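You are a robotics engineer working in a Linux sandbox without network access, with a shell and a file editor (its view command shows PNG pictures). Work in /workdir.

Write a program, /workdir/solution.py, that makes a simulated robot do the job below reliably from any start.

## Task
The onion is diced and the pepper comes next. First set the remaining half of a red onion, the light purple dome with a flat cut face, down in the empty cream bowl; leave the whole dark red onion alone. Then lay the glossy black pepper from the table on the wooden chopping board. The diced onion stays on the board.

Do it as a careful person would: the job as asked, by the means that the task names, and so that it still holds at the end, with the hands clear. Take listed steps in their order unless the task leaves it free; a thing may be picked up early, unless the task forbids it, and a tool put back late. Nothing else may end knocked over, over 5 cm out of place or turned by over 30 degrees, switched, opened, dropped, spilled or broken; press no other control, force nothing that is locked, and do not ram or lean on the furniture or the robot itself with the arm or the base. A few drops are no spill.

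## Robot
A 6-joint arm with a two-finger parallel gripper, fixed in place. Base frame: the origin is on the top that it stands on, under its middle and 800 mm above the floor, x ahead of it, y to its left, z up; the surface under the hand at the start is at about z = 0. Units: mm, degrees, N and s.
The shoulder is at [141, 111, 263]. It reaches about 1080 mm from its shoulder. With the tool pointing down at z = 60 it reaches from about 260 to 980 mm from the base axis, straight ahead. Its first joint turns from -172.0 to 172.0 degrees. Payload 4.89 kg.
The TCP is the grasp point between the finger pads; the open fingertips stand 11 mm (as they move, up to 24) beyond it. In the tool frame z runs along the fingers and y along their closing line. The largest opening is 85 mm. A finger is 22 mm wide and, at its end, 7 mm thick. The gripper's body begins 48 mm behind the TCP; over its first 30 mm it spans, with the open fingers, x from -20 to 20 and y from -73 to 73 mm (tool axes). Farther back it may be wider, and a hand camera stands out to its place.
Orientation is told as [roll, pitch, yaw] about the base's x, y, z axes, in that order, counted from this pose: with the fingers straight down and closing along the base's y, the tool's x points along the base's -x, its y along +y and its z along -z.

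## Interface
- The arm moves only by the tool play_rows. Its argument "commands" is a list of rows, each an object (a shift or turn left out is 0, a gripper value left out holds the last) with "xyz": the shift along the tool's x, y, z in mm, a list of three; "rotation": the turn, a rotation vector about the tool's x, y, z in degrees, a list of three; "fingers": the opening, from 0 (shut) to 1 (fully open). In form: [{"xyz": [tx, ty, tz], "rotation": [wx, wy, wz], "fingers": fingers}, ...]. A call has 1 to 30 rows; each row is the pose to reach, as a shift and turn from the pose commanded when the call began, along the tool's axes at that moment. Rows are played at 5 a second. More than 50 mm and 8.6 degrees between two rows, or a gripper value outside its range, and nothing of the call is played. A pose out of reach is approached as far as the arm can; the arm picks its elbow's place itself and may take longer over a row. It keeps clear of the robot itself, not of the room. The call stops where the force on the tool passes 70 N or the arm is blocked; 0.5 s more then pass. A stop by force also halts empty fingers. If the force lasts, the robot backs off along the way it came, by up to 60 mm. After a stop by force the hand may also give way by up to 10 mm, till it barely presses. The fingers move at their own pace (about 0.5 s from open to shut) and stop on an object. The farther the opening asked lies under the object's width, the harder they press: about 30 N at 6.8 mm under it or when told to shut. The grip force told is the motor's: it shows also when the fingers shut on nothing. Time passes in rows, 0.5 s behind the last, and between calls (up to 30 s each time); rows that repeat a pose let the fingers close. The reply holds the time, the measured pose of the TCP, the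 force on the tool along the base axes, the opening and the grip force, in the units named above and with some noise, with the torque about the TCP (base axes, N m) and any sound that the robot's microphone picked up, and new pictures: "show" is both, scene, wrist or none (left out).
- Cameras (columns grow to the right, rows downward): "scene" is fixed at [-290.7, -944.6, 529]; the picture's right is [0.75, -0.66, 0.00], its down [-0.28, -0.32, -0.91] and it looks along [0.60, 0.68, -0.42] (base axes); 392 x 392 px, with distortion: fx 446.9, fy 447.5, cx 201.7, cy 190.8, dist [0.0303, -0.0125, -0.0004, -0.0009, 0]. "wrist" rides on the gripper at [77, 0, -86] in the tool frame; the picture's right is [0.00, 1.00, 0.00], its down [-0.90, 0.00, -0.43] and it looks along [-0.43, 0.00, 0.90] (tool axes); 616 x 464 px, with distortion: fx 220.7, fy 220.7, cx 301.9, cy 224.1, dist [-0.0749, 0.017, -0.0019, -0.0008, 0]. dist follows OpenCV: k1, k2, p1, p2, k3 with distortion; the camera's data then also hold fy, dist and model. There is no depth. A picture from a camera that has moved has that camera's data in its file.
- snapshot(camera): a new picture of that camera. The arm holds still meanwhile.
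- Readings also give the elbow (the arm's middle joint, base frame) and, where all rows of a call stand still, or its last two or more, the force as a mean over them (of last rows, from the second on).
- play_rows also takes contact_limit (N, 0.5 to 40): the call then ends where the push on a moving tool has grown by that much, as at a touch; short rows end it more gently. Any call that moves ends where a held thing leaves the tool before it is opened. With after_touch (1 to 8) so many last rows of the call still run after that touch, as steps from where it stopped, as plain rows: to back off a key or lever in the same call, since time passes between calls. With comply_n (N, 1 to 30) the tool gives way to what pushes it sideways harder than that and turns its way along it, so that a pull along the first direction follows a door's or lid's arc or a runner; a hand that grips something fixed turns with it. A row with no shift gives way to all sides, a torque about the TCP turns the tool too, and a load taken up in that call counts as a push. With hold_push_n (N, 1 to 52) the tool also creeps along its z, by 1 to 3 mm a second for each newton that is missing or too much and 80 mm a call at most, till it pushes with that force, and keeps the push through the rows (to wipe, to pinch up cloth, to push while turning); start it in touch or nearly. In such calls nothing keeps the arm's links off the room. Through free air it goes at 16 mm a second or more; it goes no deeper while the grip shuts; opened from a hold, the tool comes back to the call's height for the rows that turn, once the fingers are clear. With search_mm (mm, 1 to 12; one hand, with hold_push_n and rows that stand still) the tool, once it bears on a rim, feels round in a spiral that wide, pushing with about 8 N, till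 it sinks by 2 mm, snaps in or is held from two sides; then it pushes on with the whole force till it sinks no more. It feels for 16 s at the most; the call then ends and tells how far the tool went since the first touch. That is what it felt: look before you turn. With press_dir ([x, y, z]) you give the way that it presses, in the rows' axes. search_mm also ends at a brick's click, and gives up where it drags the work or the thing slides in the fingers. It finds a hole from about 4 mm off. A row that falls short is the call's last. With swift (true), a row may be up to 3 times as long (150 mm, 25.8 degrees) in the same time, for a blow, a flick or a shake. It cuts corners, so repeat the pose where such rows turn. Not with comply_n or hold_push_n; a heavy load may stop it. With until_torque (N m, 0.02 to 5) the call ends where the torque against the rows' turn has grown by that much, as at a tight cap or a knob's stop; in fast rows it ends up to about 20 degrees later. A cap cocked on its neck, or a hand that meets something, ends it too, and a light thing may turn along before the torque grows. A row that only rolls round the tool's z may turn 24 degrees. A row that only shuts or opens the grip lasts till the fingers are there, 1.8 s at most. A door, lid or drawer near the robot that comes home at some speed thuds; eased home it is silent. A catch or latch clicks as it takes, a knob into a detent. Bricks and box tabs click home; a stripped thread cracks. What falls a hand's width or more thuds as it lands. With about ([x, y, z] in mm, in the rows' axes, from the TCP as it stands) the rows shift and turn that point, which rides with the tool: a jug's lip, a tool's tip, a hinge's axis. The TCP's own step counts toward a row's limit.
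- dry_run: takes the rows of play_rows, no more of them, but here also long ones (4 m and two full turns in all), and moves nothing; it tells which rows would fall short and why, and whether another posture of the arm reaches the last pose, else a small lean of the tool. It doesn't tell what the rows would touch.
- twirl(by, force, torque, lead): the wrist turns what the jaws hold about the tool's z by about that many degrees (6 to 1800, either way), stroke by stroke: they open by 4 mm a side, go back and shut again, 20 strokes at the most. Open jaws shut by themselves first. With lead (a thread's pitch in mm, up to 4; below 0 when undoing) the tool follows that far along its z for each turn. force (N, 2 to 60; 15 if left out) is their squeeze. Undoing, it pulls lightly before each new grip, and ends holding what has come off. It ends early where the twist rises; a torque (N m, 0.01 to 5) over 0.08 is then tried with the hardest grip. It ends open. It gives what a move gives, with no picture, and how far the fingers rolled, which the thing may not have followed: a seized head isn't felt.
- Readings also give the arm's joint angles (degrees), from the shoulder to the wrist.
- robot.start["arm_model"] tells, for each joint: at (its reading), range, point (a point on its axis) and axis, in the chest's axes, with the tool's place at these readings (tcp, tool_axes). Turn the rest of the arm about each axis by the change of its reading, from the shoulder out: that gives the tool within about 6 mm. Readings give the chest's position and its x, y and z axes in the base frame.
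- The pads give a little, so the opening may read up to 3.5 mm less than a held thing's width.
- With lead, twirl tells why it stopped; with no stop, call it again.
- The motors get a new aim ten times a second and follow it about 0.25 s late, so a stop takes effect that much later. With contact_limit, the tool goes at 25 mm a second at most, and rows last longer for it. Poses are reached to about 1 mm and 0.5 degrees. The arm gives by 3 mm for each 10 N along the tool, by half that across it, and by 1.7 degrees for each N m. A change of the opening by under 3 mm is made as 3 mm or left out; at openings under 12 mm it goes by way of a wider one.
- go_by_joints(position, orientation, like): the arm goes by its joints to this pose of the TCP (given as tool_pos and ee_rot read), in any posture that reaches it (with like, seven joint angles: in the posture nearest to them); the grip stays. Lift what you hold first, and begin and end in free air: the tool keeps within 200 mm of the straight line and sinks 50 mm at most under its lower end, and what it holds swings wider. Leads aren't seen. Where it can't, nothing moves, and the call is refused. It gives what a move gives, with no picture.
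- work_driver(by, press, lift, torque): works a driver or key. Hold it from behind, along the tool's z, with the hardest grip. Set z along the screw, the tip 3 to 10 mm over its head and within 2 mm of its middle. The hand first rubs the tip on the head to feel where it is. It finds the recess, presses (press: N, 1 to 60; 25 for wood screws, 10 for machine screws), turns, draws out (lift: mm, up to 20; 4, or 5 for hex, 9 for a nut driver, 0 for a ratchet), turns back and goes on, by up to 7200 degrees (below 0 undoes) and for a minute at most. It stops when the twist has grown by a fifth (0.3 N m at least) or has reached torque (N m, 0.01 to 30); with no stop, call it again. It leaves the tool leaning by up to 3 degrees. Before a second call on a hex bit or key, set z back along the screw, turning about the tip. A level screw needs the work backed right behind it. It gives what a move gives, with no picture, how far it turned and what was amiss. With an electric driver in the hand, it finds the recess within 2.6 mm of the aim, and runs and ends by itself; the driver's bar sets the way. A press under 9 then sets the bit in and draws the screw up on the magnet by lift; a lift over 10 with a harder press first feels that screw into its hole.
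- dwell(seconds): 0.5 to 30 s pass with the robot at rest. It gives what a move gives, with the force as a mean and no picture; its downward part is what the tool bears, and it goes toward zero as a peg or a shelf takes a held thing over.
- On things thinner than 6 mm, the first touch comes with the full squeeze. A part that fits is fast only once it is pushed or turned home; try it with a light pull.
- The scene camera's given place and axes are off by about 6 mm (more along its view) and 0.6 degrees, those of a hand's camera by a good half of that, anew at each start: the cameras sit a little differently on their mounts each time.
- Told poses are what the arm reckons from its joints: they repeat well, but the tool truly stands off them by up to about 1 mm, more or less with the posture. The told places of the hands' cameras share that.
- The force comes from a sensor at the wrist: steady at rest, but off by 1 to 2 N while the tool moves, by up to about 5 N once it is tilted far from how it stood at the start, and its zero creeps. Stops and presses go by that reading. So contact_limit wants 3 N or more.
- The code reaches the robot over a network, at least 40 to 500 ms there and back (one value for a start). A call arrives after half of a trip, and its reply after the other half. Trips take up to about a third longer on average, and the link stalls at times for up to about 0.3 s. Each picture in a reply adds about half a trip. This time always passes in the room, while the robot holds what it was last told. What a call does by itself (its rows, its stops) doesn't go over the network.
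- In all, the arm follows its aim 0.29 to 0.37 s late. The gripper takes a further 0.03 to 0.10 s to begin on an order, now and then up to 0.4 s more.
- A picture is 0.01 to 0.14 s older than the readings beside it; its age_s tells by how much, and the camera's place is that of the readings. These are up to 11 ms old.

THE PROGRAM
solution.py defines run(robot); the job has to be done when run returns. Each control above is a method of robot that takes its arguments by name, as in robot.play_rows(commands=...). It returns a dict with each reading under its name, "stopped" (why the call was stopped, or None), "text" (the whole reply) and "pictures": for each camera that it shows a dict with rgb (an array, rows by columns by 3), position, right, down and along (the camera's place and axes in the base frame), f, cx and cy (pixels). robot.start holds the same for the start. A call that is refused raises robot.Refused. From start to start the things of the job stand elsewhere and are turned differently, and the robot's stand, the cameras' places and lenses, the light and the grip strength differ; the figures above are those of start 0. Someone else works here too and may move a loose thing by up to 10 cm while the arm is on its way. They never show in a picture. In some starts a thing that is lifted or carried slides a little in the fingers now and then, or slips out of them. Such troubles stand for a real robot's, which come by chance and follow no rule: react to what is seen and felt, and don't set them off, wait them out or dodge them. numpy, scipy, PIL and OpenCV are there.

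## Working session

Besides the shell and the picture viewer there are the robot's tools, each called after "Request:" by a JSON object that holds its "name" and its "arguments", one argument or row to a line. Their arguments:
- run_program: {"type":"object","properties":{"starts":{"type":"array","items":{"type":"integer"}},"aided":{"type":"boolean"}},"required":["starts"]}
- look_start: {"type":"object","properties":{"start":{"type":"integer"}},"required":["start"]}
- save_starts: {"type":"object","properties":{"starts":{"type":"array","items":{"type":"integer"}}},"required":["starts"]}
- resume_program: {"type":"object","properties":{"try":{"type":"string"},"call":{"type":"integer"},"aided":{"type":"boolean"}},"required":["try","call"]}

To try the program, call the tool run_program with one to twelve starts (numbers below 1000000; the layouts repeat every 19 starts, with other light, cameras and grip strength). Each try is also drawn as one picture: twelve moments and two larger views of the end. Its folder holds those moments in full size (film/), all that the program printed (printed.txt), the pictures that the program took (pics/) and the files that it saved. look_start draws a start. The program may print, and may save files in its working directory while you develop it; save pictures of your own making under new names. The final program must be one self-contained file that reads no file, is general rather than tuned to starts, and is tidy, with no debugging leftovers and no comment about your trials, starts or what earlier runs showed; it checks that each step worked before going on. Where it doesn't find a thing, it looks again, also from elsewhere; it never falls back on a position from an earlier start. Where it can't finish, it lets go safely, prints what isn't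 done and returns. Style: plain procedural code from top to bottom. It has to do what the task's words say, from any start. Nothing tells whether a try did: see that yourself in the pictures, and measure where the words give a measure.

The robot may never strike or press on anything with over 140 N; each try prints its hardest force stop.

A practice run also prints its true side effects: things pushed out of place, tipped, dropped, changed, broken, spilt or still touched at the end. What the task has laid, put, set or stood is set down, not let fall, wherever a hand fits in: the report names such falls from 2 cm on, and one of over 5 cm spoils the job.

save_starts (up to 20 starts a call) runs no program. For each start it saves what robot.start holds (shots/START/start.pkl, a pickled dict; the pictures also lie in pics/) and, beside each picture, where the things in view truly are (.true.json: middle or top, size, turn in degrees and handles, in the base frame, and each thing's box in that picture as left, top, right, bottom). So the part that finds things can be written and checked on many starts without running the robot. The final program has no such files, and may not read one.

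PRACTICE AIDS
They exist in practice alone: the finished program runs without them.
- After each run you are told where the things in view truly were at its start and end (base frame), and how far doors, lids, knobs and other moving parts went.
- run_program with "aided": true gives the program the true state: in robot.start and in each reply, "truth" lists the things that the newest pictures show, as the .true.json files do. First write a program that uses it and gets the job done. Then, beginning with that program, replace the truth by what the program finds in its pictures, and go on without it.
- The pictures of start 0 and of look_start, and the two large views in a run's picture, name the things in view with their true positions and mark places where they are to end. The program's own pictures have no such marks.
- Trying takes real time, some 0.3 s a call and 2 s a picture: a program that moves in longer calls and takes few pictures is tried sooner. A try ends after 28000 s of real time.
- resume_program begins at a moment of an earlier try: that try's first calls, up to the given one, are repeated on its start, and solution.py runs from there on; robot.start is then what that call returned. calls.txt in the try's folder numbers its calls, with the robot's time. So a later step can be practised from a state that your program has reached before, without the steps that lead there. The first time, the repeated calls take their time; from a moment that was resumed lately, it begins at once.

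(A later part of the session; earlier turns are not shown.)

View /tmp/a.png

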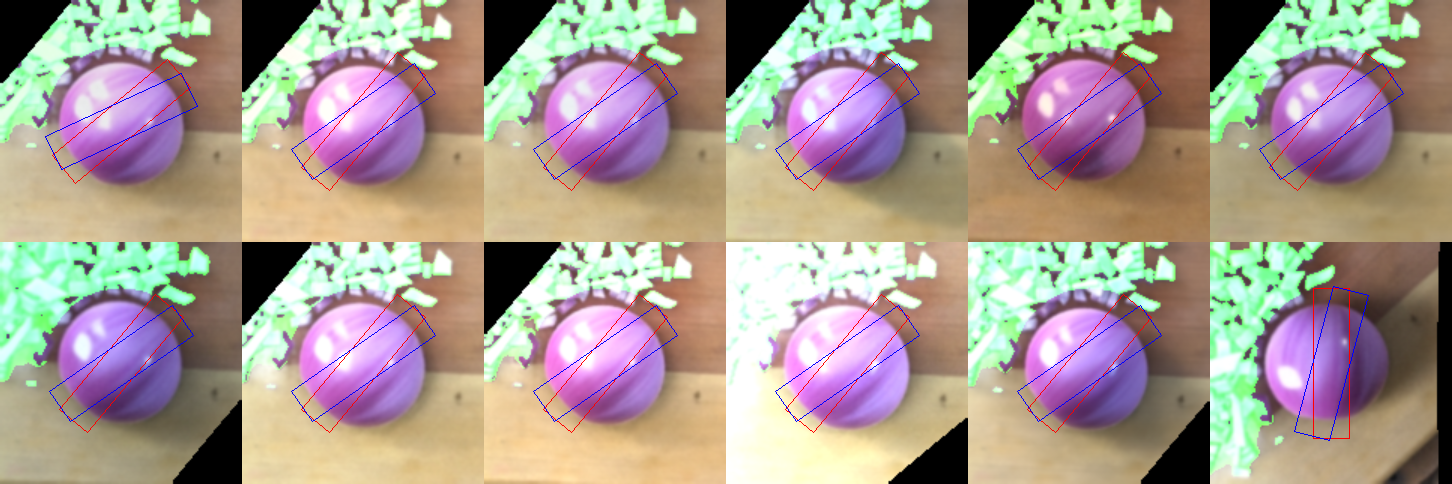

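```bash
cd /workdir && wc -l solution.py && cat dev/p1_see.py dev/p2_act.py | diff - solution.py | head; cat solution.py
```

```text
761 solution.py
"""Set the onion half down in the cream bowl, then lay the pepper on the chopping board.

Things are found with the wrist camera: each picture is flattened to a map of a level plane,
and the thing's outline is matched in that map. Lengths are in mm and angles in degrees.
"""
import cv2
import numpy as np
from scipy.optimize import least_squares
from scipy.spatial import cKDTree
from scipy.spatial.transform import Rotation

# The robot.
TOOL_DOWN = np.diag([-1.0, 1.0, -1.0])
CAMERA = np.array([77.0, 0.0, -86.0])
FULL_OPENING = 85.0
JAWS = np.array([[-12.0, -50.0], [12.0, -50.0], [12.0, 50.0], [-12.0, 50.0]])  # the room that the open fingers take
KNUCKLES_HALF = np.array([20.0, 73.0])
MIN_REACH, MAX_REACH = 360.0, 1150.0
MAX_TWIST = 155.0  # of the hand's yaw away from the arm's direction

# How it works.
TRAVEL_HEIGHT, CARRY_HEIGHT, OVER_BOWL = 230.0, 135.0, 119.0  # the TCP's height
WIDE_VIEW, CLOSE_VIEW = 460.0, 280.0  # the camera's distance from the table
GRIP_FORCE = 18.0  # holds the vegetables without bruising them
TOUCH_FORCE = 4.0
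DOME_GRASP, UPTURNED_GRASP, PEPPER_GRASP = 18.0, 28.0, 28.0  # the TCP's height above what they lie on
BOWL_DEEPEST = 36.0  # any lower, and the fingers' knuckles would meet the bowl's rim
ATTEMPTS, RETAKES = 14, 3  # in all, and of a thing that fell into its place

# The things.
ONION_RADII, ONION_HEIGHT = np.array([43.0, 40.5]), 41.0
ONION_CUT = 36.0  # from the dome's axis to its trimmed end
BOWL_RADIUS, BOWL_HEIGHT = 75.0, 68.0
BOARD_HALF, BOARD_HEIGHT = np.array([155.0, 174.0]), 18.0
PEPPER_MIDDLE = 26.0  # height of its widest outline
PEPPER_OUTLINE = np.array([  # round the point where it is taken, with its tip along x
    [77, -24], [70, -16], [60, -8], [49, 0], [38, 11], [31, 20], [20, 26], [8, 29], [-5, 31], [-17, 30], [-27, 23],
    [-31, 11], [-28, -1], [-23, -11], [-16, -21], [-7, -28], [5, -30], [16, -27], [28, -28], [41, -28], [53, -30],
    [66, -30]], float)
PEPPER_STEM = np.array([-44.0, -14.0])

STATE = {}


class Setback(Exception):
    """A step did not go as meant; it is tried again from a fresh look."""


# ---------------------------------------------------------------- geometry

def wrap(angle, period=360.0):
    return (angle + period / 2) % period - period / 2


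def unit(angle):
    return np.stack([np.cos(np.radians(angle)), np.sin(np.radians(angle))], axis=-1)


def azimuth(point):
    return np.degrees(np.arctan2(point[1], point[0]))


def turned(points, angle):
    return np.asarray(points) @ np.array([unit(angle), unit(angle + 90)])


def distance(a, b):
    return float(np.hypot(a[0] - b[0], a[1] - b[1]))


def circle(radius, count):
    return radius * unit(np.arange(count) * 360.0 / count)


def rectangle(half, per_side):
    corners = np.array([[1, -1], [1, 1], [-1, 1], [-1, -1], [1, -1]]) * half
    parts = (np.arange(per_side)[:, None] + 0.5) / per_side
    return np.vstack([a + (b - a) * parts for a, b in zip(corners, corners[1:])])


# ---------------------------------------------------------------- pictures

def sample(picture, xy, z):
    """The colours at these points of the plane at height z; NaN where they are out of view."""
    rays = np.dstack([xy, np.full(xy.shape[:2], z)]) - picture["position"]
    depth = np.maximum(rays @ picture["along"], 1.0)
    x, y = rays @ picture["right"] / depth, rays @ picture["down"] / depth
    k1, k2, p1, p2, k3 = picture.get("dist", np.zeros(5))
    r2 = x * x + y * y
    gain = 1 + r2 * (k1 + r2 * (k2 + r2 * k3))
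    u = picture["cx"] + picture["f"] * (x * gain + 2 * p1 * x * y + p2 * (r2 + 2 * x * x))
    v = picture["cy"] + picture.get("fy", picture["f"]) * (y * gain + p1 * (r2 + 2 * y * y) + 2 * p2 * x * y)
    rows, columns = picture["rgb"].shape[:2]
    seen = (r2 < 3) & (u >= 0) & (u <= columns - 1) & (v >= 0) & (v <= rows - 1)
    if picture["holding"]:
        seen &= (y < 0.11) & ((np.abs(x) > 0.33) | (y < {"onion": -0.18, "pepper": -0.6}[picture["holding"]]))
    else:
        seen &= (y < 0.11) | ((np.abs(x) < 0.3) & (y < 0.56)) | ((np.abs(x) > 0.7) & (y < 0.32))
    u, v = (np.where(seen, w, 0).astype(np.float32) for w in (u, v))
    rgb = cv2.remap(picture["rgb"].astype(np.float32), u, v, cv2.INTER_LINEAR) + 4
    rgb[~seen] = np.nan
    return rgb


def top_view(picture, centre, half, step, z):
    """A square map of the plane at height z. Its rows run along x and its columns along y."""
    ticks = np.arange(-half, half + step / 2, step)
    xy = np.dstack(np.meshgrid(centre[0] + ticks, centre[1] + ticks, indexing="ij"))
    rgb = cv2.GaussianBlur(sample(picture, xy, z), (3, 3), 0.7)
    red, green, blue = np.log(rgb).transpose(2, 0, 1)
    rows, columns = picture["rgb"].shape[:2]
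    exposure = float(np.log(np.median(picture["rgb"][:rows // 2, :, 1]) + 4))
    grey_palm = picture["rgb"][-rows // 8:, columns * 3 // 7:columns * 4 // 7].mean(axis=(0, 1)) + 4
    red_cast = 0.5 * float(np.log(grey_palm[0] / grey_palm[1])) + 0.01
    return {"xy": xy, "step": step, "rgb": rgb, "seen": np.isfinite(green),
            "light": green - exposure, "redness": red - green - red_cast, "blueness": blue - green}


def disc(view, radius):
    size = 2 * int(round(radius / view["step"])) + 1
    return cv2.getStructuringElement(cv2.MORPH_ELLIPSE, (size, size))


def local_mean(view, values, radius):
    """The mean over a disc round each cell, of the cells that are seen."""
    kernel = disc(view, radius).astype(np.float32)
    total = cv2.filter2D(np.where(view["seen"], values, 0).astype(np.float32), -1, kernel)
    return total / np.maximum(cv2.filter2D(view["seen"].astype(np.float32), -1, kernel), 1)


def shifted(values, offset, border):
    """A map that holds in each cell the value that lies offset (rows, columns) away from it."""
    matrix = np.array([[1.0, 0.0, -offset[1]], [0.0, 1.0, -offset[0]]])
    return cv2.warpAffine(values, matrix, values.shape[::-1], borderValue=border)


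def match_outline(view, signal, outline, angles, gap, allowed, marks=()):
    """The pose of an anticlockwise outline across which the signal falls most consistently.

    A fall of 1 or more over twice the gap counts in full. "fit" is the mean fall along the part
    of the outline that is in view, and "share" is the size of that part. Each mark is a map and a
    point of the outline's frame; the map's value at that point is added to the fit.
    """
    step, size = view["step"], signal.shape[0]
    pad = int(np.hypot(*outline.T).max() / step) + 2
    signal = signal.astype(np.float32)
    falls = [np.clip(shifted(signal, -way, np.nan) - shifted(signal, way, np.nan), -1, 1)
             for way in circle(gap / step, 16)]
    falls = [np.pad(fall, pad, constant_values=np.nan) for fall in falls]
    counted = np.nan_to_num(falls)
    tangents = np.roll(outline, -1, axis=0) - np.roll(outline, 1, axis=0)
    normals = azimuth(tangents.T) - 90
    allowed = allowed & (np.hypot(*view["xy"].transpose(2, 0, 1)) < MAX_REACH)
    best = {"score": 0.0, "fit": 0.0, "share": 0.0}
    for angle in angles if allowed.any() else ():
        cells = np.round(turned(outline, angle) / step).astype(int) + pad
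        ways = np.round((normals + angle) / 22.5).astype(int) % 16
        total = sum(counted[k, i:i + size, j:j + size] for k, (i, j) in zip(ways, cells))
        bonus = np.zeros_like(signal)
        for mark, point in marks:
            bonus += shifted(mark, turned(point, angle) / step, 0.0)
        total = (cv2.GaussianBlur(total / len(outline), (0, 0), 0.7) + bonus) * allowed
        row, column = np.unravel_index(total.argmax(), total.shape)
        if total[row, column] > best["score"]:
            along = np.array([falls[k][i + row, j + column] for k, (i, j) in zip(ways, cells)])
            best = {"score": float(total[row, column]), "xy": view["xy"][row, column], "angle": angle,
                    "fit": float(np.nanmean(along) + bonus[row, column]), "share": float(np.isfinite(along).mean())}
    return best


def accept(match, fit, share):
    return match if match["fit"] >= fit and match["share"] >= share else None


def cell_size(half):
    return float(np.clip(half / 120, 1.5, 3.0))


# ---------------------------------------------------------------- finding the things

def purple(view):
    return (view["blueness"] > 0.15) & (view["redness"] > 0.09)


def see_dome(picture, centre, half):
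    """A round, solid patch of light purple; the whole onion is darker and redder."""
    view = top_view(picture, centre, half, cell_size(half), 30.0)
    redness, blueness = view["redness"], view["blueness"]
    allowed = (local_mean(view, purple(view), 26) > 0.65) & (local_mean(view, blueness, 26) > 0.2)
    deep_red = local_mean(view, redness - blueness / 2 > 0.32, 32) / (local_mean(view, purple(view), 32) + 0.01)
    marks = [(np.clip(4 * (0.42 - deep_red), -1, 0.1), [0, 0])]
    signal = np.minimum(blueness, redness + 0.1) / 0.15
    return accept(match_outline(view, signal, circle(41, 32), [0], 9, allowed, marks), 0.55, 0.5)


def see_cut_face(picture, centre, half, floor):
    """An evenly white disc in a purple ring; the dice have the same colours, but are mottled."""
    view = top_view(picture, centre, half, cell_size(half), floor + ONION_HEIGHT)
    light, redness, blueness = (local_mean(view, view[name], 22) for name in ("light", "redness", "blueness"))
    even = local_mean(view, view["light"] ** 2, 22) - light ** 2 < 0.055 ** 2
    white = (light > 0) & (np.abs(redness) < 0.15) & (np.abs(blueness) < 0.2)
    ringed = local_mean(view, view["blueness"], 42) > blueness + 0.025
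    signal = np.minimum(view["blueness"], view["redness"] + 0.2) / 0.15
    return accept(match_outline(view, signal, circle(41, 32), [0], 5, even & white & ringed), 0.55, 0.7)


def see_onion(picture, centre, half):
    """The onion half with its dome up or, as it may lie after a slip, with its cut face up."""
    dome = see_dome(picture, centre, half)
    if dome:
        return dict(dome, upturned=False)
    face = see_cut_face(picture, centre, half, 0.0) or see_cut_face(picture, centre, half, BOARD_HEIGHT)
    return face and dict(face, upturned=True)


def see_bowl(picture, centre, half):
    """A bright, pale rim of the bowl's size, and how much of its bottom is covered with purple."""
    view = top_view(picture, centre, half, cell_size(half), BOWL_HEIGHT)
    pale = (np.abs(view["redness"]) < 0.15) & (np.abs(view["blueness"] + 0.08) < 0.2) & (view["light"] > -0.3)
    signal = (view["light"] + np.minimum(view["blueness"], 0)) / 0.25
    match = match_outline(view, signal, circle(BOWL_RADIUS + 2, 48), [0], 5, local_mean(view, pale, 70) > 0.35)
    if match["score"]:
        match["filled"] = float(purple(view)[np.linalg.norm(view["xy"] - match["xy"], axis=2) < 45].mean())
    return accept(match, 0.65, 0.42) if picture["holding"] else accept(match, 0.75, 0.6)


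def match_board(picture, centre, radius, angles):
    """A rectangle that is yellower and brighter than what lies round it."""
    view = top_view(picture, centre, radius + 250, 4.0, BOARD_HEIGHT)
    signal = (view["light"] + view["redness"] - 2 * view["blueness"]) / 0.35
    near = np.linalg.norm(view["xy"] - centre, axis=2) <= radius
    return match_outline(view, signal, rectangle(BOARD_HALF, 10), angles, 8, near)


def see_board(picture, centre, half):
    return accept(match_board(picture, centre, half, range(0, 180, 2)), 0.8, 0.6)


def see_pepper(picture, centre, half, floor=0.0):
    """A dark, colourless, tapering shape with highlights and a green stem, lying on either side."""
    view = top_view(picture, centre, half, cell_size(half), floor + PEPPER_MIDDLE)
    light, redness, blueness = (np.nan_to_num(view[name]) for name in ("light", "redness", "blueness"))
    matt = cv2.morphologyEx(light, cv2.MORPH_OPEN, disc(view, 5))
    gloss = np.clip((light - matt - 0.2) / 0.4, 0, 1) * view["seen"]
    green = (np.minimum(-redness, -blueness) * np.exp(np.minimum(light + 0.3, 0)) - 0.05) / 0.12
    stem = np.clip(green, 0, 1) * (local_mean(view, green > 0.5, 45) < 0.08)
    gloss, stem = 0.2 * cv2.dilate(gloss, disc(view, 16)), 0.4 * cv2.dilate(stem, disc(view, 18))
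    dark = np.where(view["seen"], -matt - 3 * redness, np.nan) / 0.6
    black = (np.abs(local_mean(view, redness, 18) + 0.08) < 0.16) & (local_mean(view, matt, 18) < 0.1)
    black &= np.abs(local_mean(view, blueness, 18) - 0.05) < 0.22
    matches = []
    for side in (1, -1):
        outline, marks = PEPPER_OUTLINE[::side] * [1, side], [(gloss, [0, 0]), (stem, PEPPER_STEM * [1, side])]
        match = match_outline(view, dark, outline, range(0, 360, 5 if half < 250 else 10), 6, black, marks)
        matches.append(dict(match, outline=np.vstack([outline, PEPPER_STEM * [1.25, side]])))
    return accept(max(matches, key=lambda match: match["score"]), 0.9 if half > 250 else 1.15, 0.7)


def onion_outline(camera, pose, upturned, centre, z, ways):
    """How far from centre the half onion's outline lies along each way, seen on the plane at z."""
    slopes = np.radians(np.arange(0, 60, 4))
    rings = np.cos(slopes)[:, None, None] * circle(1.0, 72) * ONION_RADII
    rings[..., 1] = np.minimum(rings[..., 1], ONION_CUT)
    heights = pose[2] + ONION_HEIGHT * (1 - np.sin(slopes) if upturned else np.sin(slopes))
    scale = ((camera[2] - z) / (camera[2] - heights))[:, None, None]
    points = camera[:2] + (turned(rings, pose[3]) + pose[:2] - camera[:2]) * scale - centre
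    normals = circle(1.0, 120)
    support = (points.reshape(-1, 2) @ normals.T).max(axis=0)
    return (support / np.maximum(ways @ normals.T, 1e-3)).min(axis=1)


def measure_onion(picture, centre, angles=range(0, 360, 10)):
    """Fits the trimmed dome to its outline. A hand with a yaw of "angle" takes it by its narrow way."""
    rough = see_onion(picture, centre, 160)
    if rough is None:
        raise Setback("the onion half is not where it was")
    centre, upturned = rough["xy"], rough["upturned"]
    z, radii, ways = 50.0 if upturned else 30.0, np.arange(22, 66, 0.5), circle(1.0, 72)
    logs = np.log(sample(picture, centre + ways[:, None] * radii[:, None], z))
    purple = np.minimum(np.nan_to_num(logs[..., 2] - logs[..., 1], nan=1.0), 0.3)
    falls = -np.gradient(cv2.GaussianBlur(purple, (0, 0), sigmaX=2.0, sigmaY=0.3), axis=1)
    clear = falls.max(axis=1) > 0.02
    ways, edges = ways[clear], radii[falls.argmax(axis=1)[clear]]
    if len(edges) < 30:
        raise Setback("the onion half's outline is not clear")

    def misfit(place, angle):
        return onion_outline(picture["position"], np.append(place, angle), upturned, centre, z, ways) - edges

    fits = [least_squares(misfit, [*centre, 12.0], args=(angle,), loss="cauchy", f_scale=0.8, max_nfev=12)
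            for angle in angles]
    fit, angle = min(zip(fits, angles), key=lambda pair: pair[0].cost)
    if (np.abs(fit.fun) < 2).sum() < 25:
        raise Setback("the onion half's outline does not fit")
    return {"xy": fit.x[:2] - 1.5 * unit(angle + 90), "floor": float(np.clip(fit.x[2], 0, 40)), "angle": angle,
< truncated lines 298-438 >
...     height = CARRY_HEIGHT if STATE["holding"] else TRAVEL_HEIGHT
        rise(robot, height)
        if point[2] < height - 5:
            move(robot, [point[0], point[1], height], yaw)
    move(robot, point, yaw, lean)


def feel_down(robot, point, yaw, lean):
    """Goes slowly to a point and tells whether it touched first. A touch counts once it repeats."""
    for _ in range(5):
        before = tool_place()[2]
        if glide(robot, np.array(point, float), yaw, lean, 10.0, contact_limit=TOUCH_FORCE):
            return False
        if before - tool_place()[2] < 2:
            break
    return True


def set_opening(robot, opening):
    STATE["asked"] = min(opening, FULL_OPENING)
    play(robot, [{"fingers": STATE["asked"] / FULL_OPENING}] * 2)


def squeeze(robot, narrowest):
    """Closes by small steps till the grip is firm but gentle; tells whether it is so, on a wide thing."""
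    while STATE["reading"]["opening"] > narrowest:
        force, opening = STATE["reading"]["grasp_force"], STATE["reading"]["opening"]
        if force > GRIP_FORCE - 4 or opening - STATE["asked"] > 6.8:
            return True
        set_opening(robot, STATE["asked"] - np.clip((GRIP_FORCE - force) / 2.6, 3.1, 5.0))
    return False


def let_go(robot, margin):
    """Opens a little and draws the hand out. Fingers that spread against something come up first."""
    STATE["holding"] = None
    wanted = min(STATE["reading"]["opening"] + margin, FULL_OPENING)
    for _ in range(4):
        set_opening(robot, wanted)
        if STATE["reading"]["opening"] > wanted - 2.5:
            break
        set_opening(robot, STATE["reading"]["opening"] - 1)
        rise(robot, tool_place()[2] + 6)
    rise(robot, CARRY_HEIGHT)
    set_opening(robot, FULL_OPENING)


# ---------------------------------------------------------------- looking

def look(robot):
    picture = dict(robot.snapshot(camera="wrist")["pictures"]["wrist"], holding=STATE["holding"])
    picture["position"] = np.array(picture["position"]) - tool_axes()[:, :2] @ STATE["camera_error"]
    return picture


def look_at(robot, xy, away, yaw=None, ahead=0.0):
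    """Takes a picture from this far above a place, which lies a little ahead of the camera if asked."""
    yaw = azimuth(xy) if yaw is None else yaw
    for lean in range(45):
        axes = axes_for(azimuth(xy), yaw - azimuth(xy), lean)
        point = np.append(xy, 0.0) - axes @ (CAMERA + [-ahead, 0.0, away])
        if in_reach(point, lean):
            break
    travel(robot, point, yaw, lean)
    return look(robot)


def find(robot, see, near, close=CLOSE_VIEW):
    """Looks near a place, then all over the table, and confirms what it sees from right above it."""
    stations = [500 * unit(a) for a in range(-100, 101, 50)] + [820 * unit(a) for a in range(-80, 61, 35)]
    stations.sort(key=lambda station: distance(station, near))
    for station in [near] + stations:
        station = station * np.clip(np.hypot(*station), 450, 950) / np.hypot(*station)
        found = see(look_at(robot, station, WIDE_VIEW, ahead=50), station, 450)
        if found:
            picture = look_at(robot, found["xy"], close, ahead=0.1 * close)
            found = see(picture, found["xy"], 180)
            if found:
                return dict(found, picture=picture)
    return None


# ---------------------------------------------------------------- picking up

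def take(robot, thing, widths):
    """Closes on the thing between the fingers, lifts it and checks that it came along."""
    set_opening(robot, min(widths[1], FULL_OPENING - 4))
    if not squeeze(robot, widths[0]):
        raise Setback(f"the fingers did not get a good hold of the {thing}")
    STATE["holding"], STATE["taken_at"] = thing, (tool_place(), tool_yaw(), tool_polar()[4])
    rise(robot, CARRY_HEIGHT)
    squeeze(robot, widths[0] - 6)


def study_onion(robot, xy):
    """Measures the onion half from above. Views with the hand turned round show the camera's own error."""
    onion = measure_onion(look_at(robot, xy, 220), xy)
    twist = wrap(onion["angle"] - azimuth(xy), 180)
    yaw = azimuth(xy) + twist
    first = measure_onion(look_at(robot, onion["xy"], onion["floor"] + 200, yaw), onion["xy"])
    if STATE["camera_error"].any():
        return first
    near_axes, other_yaw = tool_axes()[:2, :2], azimuth(xy) + np.clip(wrap(twist + 180), -140, 140)
    other = measure_onion(look_at(robot, first["xy"], first["floor"] + 200, other_yaw), first["xy"], [first["angle"]])
    other_axes = tool_axes()[:2, :2]
    onion = measure_onion(look_at(robot, first["xy"], first["floor"] + 200, yaw), first["xy"], [first["angle"]])
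    if distance(onion["xy"], first["xy"]) > 3:
        raise Setback("the onion half has been moved")
    STATE["camera_error"] = np.linalg.solve(near_axes - other_axes, onion["xy"] - other["xy"])
    onion["xy"] = onion["xy"] - near_axes @ STATE["camera_error"]
    return onion


def clear_turn(onion, board, bowl):
    """The least turn from the onion's narrow way that keeps the hand off the bowl and the board's edge."""
    xy, preferred = onion["xy"], (0, 40, -40, 0, 80)[STATE["blocked"]["onion"] % 5]

    def cost(turn):
        knuckles = xy + turned(rectangle(KNUCKLES_HALF, 20), onion["angle"] + turn)
        over_bowl = BOWL_RADIUS + 3 - np.linalg.norm(knuckles - bowl["xy"], axis=1).min()
        over_board = 3 + on_board(board, xy + turned(JAWS, onion["angle"] + turn)).max()
        return (max(over_bowl, 0) * (distance(xy, bowl["xy"]) > BOWL_RADIUS)
                + max(over_board, 0) * (on_board(board, xy) < -15) + 0.03 * abs(turn - preferred))

    return min(range(-90, 90, 5), key=cost)


def pick_onion(robot, xy, board, bowl):
    """Takes the half low down, by its narrow way where there is room, after feeling what it lies on."""
    onion = study_onion(robot, xy)
    xy, turn = onion["xy"], clear_turn(onion, board, bowl)
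    yaw = azimuth(xy) + wrap(onion["angle"] + turn - azimuth(xy), 180)
    width = 76 + min(abs(turn), 30) / 4
    grasp = np.append(xy, onion["floor"] + 15)
    lean = lean_for(grasp)
    along = axes_for(azimuth(grasp), 0, lean)[:, 2]
    move(robot, grasp - 62 * along, yaw, lean)
    if distance(measure_onion(look(robot), xy, [onion["angle"]])["xy"], xy) > 5:
        raise Setback("the onion half has been moved")
    feel_down(robot, grasp + 25 * along, yaw, lean)
    if tool_place()[2] > grasp[2] + (28 if onion["upturned"] else 14):
        STATE["blocked"]["onion"] += 1
        raise Setback("a finger met something beside the onion half")
    floor = BOARD_HEIGHT if on_board(board, xy) > 5 else 0.0
    height = floor + (UPTURNED_GRASP if onion["upturned"] else DOME_GRASP)
    back = max(fingertip(width - 6) - fingertip(FULL_OPENING), height - tool_place()[2])
    move(robot, tool_place() - back * along, yaw, lean)
    take(robot, "onion", (63, width + 2))


def pick_pepper(robot, pepper, board):
    """Takes the pepper across its thick end; returns the angle from the hand's yaw to its tip."""
    floor = BOARD_HEIGHT if on_board(board, pepper["xy"]) > 0 else 0.0
    yaw = azimuth(pepper["xy"]) + wrap(pepper["angle"] - azimuth(pepper["xy"]), 180)
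    yaw += 180 * (STATE["blocked"]["pepper"] % 2)
    pepper = see_pepper(look_at(robot, pepper["xy"], CLOSE_VIEW, yaw), pepper["xy"], 160, floor)
    if pepper is None:
        raise Setback("the pepper is not where it was")
    yaw += wrap(pepper["angle"] - yaw, 180)
    places = [pepper["xy"] + shift * unit(pepper["angle"]) for shift in (0, -4, 4, -8, 8)]
    off_edge = (xy for xy in places if on_board(board, xy + turned(JAWS, yaw)).max() < -4)
    grasp = np.append(next(off_edge, pepper["xy"]), floor + PEPPER_GRASP)
    lean = lean_for(grasp)
    along = axes_for(azimuth(grasp), 0, lean)[:, 2]
    move(robot, grasp - 130 * along, yaw, lean)
    if glide(robot, grasp - 70 * along, yaw, lean, 10.0, contact_limit=2 * TOUCH_FORCE):
        again = see_pepper(look(robot), pepper["xy"], 160, floor)
        if again is None or distance(again["xy"], pepper["xy"]) > 16:
            raise Setback("the pepper has been moved")
    if feel_down(robot, grasp, yaw, lean):
        if tool_place()[2] > grasp[2] + 22:
            STATE["blocked"]["pepper"] += 1
            raise Setback("the hand met something beside the pepper")
        move(robot, tool_place() - 9 * along, yaw, lean)
    take(robot, "pepper", (44, 70))
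    return pepper["angle"] - tool_yaw()


# ---------------------------------------------------------------- setting down

def set_in_bowl(robot, bowl, board):
    """Carries the onion round the dice, checks the bowl's place from above and opens at its bottom."""
    for corner in way_round(board, tool_place()[:2], bowl["xy"]):
        move(robot, np.append(corner, CARRY_HEIGHT), azimuth(corner))
        squeeze(robot, 58)
    xy = bowl["xy"]
    for _ in range(6):
        yaw, lean = azimuth(xy), lean_for(np.append(xy, 60))
        move(robot, np.append(xy, OVER_BOWL + 0.5 * lean), yaw)
        squeeze(robot, 58)
        seen = see_bowl(look(robot), xy, 220)
        right_above = seen and distance(seen["xy"], xy) < 12
        seen = seen or find(robot, see_bowl, xy, 330)
        if not seen:
            break
        xy = seen["xy"]
        if right_above:
            move(robot, np.append(xy, OVER_BOWL - 11), yaw)
            feel_down(robot, np.append(xy, BOWL_DEEPEST + 0.3 * lean), yaw, lean)
            if tool_place()[2] < 58 + 0.4 * lean:
                let_go(robot, 6.5)
                return xy
            rise(robot, CARRY_HEIGHT)
    raise Setback("the onion half could not be set into the bowl")


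def lay_on_board(robot, board, spots, tip):
    """Lays the held pepper on the roomiest spot that the wrist can turn to."""
    spots = [spot for spot in spots if abs(wrap(spot["angle"] - tip - azimuth(spot["xy"]))) < MAX_TWIST - 10]
    twist = tool_polar()[3]
    spot = max(spots, key=lambda s: s["room"] - 0.015 * abs(wrap(s["angle"] - tip - azimuth(s["xy"])) - twist))
    xy, yaw = spot["xy"], spot["angle"] - tip
    move(robot, np.append(xy, CARRY_HEIGHT), yaw)
    squeeze(robot, 40)
    if match_board(look(robot), board["xy"], 12, [board["angle"]])["fit"] < 0.5:
        moved = find(robot, see_board, board["xy"], WIDE_VIEW)
        if moved is None:
            raise Setback("the board is not where it was")
        turn = wrap(moved["angle"] - board["angle"], 180)
        xy, yaw = moved["xy"] + turned(xy - board["xy"], turn), yaw + turn
        move(robot, np.append(xy, CARRY_HEIGHT), yaw)
    lean = lean_for(np.append(xy, 60))
    move(robot, np.append(xy, BOARD_HEIGHT + 80), yaw)
    if not feel_down(robot, np.append(xy, BOARD_HEIGHT + 10), yaw, lean):
        raise Setback("the pepper did not come to rest on the board")
    let_go(robot, 18)
    return xy


def put_back(robot):
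    place, yaw, lean = STATE["taken_at"]
    rise(robot, CARRY_HEIGHT)
    move(robot, np.append(place[:2], CARRY_HEIGHT), yaw)
    feel_down(robot, place - [0, 0, 15], yaw, lean)
    let_go(robot, 12)


def withdraw(robot):
    if STATE["asked"] < FULL_OPENING:
        set_opening(robot, STATE["reading"]["opening"] + 15)
    play(robot, [{"xyz": [0.0, 0.0, -20.0 * k]} for k in range(1, 2 + int(max(0, 120 - tool_place()[2]) / 20))])
    set_opening(robot, FULL_OPENING)


def recover(robot):
    """Puts a thing that is still held back where it was taken, and draws the open hand away."""
    for _ in range(3):
        try:
            if STATE["holding"]:
                put_back(robot)
            withdraw(robot)
            return
        except (Setback, robot.Refused) as reason:
            print(f"While letting go: {reason}.")


# ---------------------------------------------------------------- the job

def onion_into_bowl(robot, places):
    """Tells whether the onion half was seen in the bowl in the end."""
    board, set_down, retakes = None, False, RETAKES
    for attempts_left in range(ATTEMPTS, -1, -1):
        try:
            board = board or find(robot, see_board, tool_place()[:2], WIDE_VIEW)
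            if not board:
                return False
            places["board"] = board["xy"]
            bowl = find(robot, see_bowl, places.get("bowl", 1.5 * board["xy"]))
            if not bowl:
                return False
            places["bowl"], in_place = bowl["xy"], bowl["filled"] > 0.12
            if not attempts_left or in_place and (set_down or not retakes):
                return in_place
            set_down, retakes = False, retakes - in_place
            onion = find(robot, see_onion, STATE.pop("lost_at", places.get("onion", board["xy"])))
            if not onion:
                return in_place
            places["onion"] = onion["xy"]
            pick_onion(robot, onion["xy"], board, bowl)
            places["onion"] = places["bowl"] = set_in_bowl(robot, bowl, board)
            set_down = True
        except (Setback, robot.Refused) as reason:
            print(f"Looking again: {reason}.")
            recover(robot)
    return False


def pepper_onto_board(robot, places):
    """Tells whether the pepper was seen lying wholly on the board in the end."""
    set_down, retakes = False, RETAKES
    for attempts_left in range(ATTEMPTS, -1, -1):
        try:
            board = find(robot, see_board, places["board"], WIDE_VIEW)
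            if not board:
                return False
            places["board"] = board["xy"]
            pepper = find(robot, see_pepper, STATE.pop("lost_at", places.get("pepper", board["xy"])))
            if not pepper:
                return False
            body = pepper["xy"] + turned(pepper["outline"][:-1], pepper["angle"])
            places["pepper"], in_place = pepper["xy"], bool(on_board(board, body).min() > 0)
            if not attempts_left or in_place and (set_down or not retakes):
                return in_place
            set_down, retakes = False, retakes - in_place
            spots = free_spots(board, pepper["outline"])
            tip = pick_pepper(robot, pepper, board)
            places["pepper"] = lay_on_board(robot, board, spots, tip)
            set_down = True
        except (Setback, robot.Refused) as reason:
            print(f"Looking again: {reason}.")
            recover(robot)
    return False


def run(robot):
    STATE.clear()
    STATE.update(reading=robot.start, holding=None, asked=FULL_OPENING, camera_error=np.zeros(2),
                 blocked={"onion": 0, "pepper": 0})
    places = {}  # where each thing was last seen, and so where the next look for it begins
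    if not onion_into_bowl(robot, places):
        print("Not done: the onion half is not in the bowl, and the pepper is not on the board.")
    elif not pepper_onto_board(robot, places):
        print("Not done: the pepper is not on the board.")
    else:
        print("Done: the onion half is in the bowl and the pepper lies on the board.")
    recover(robot)
```

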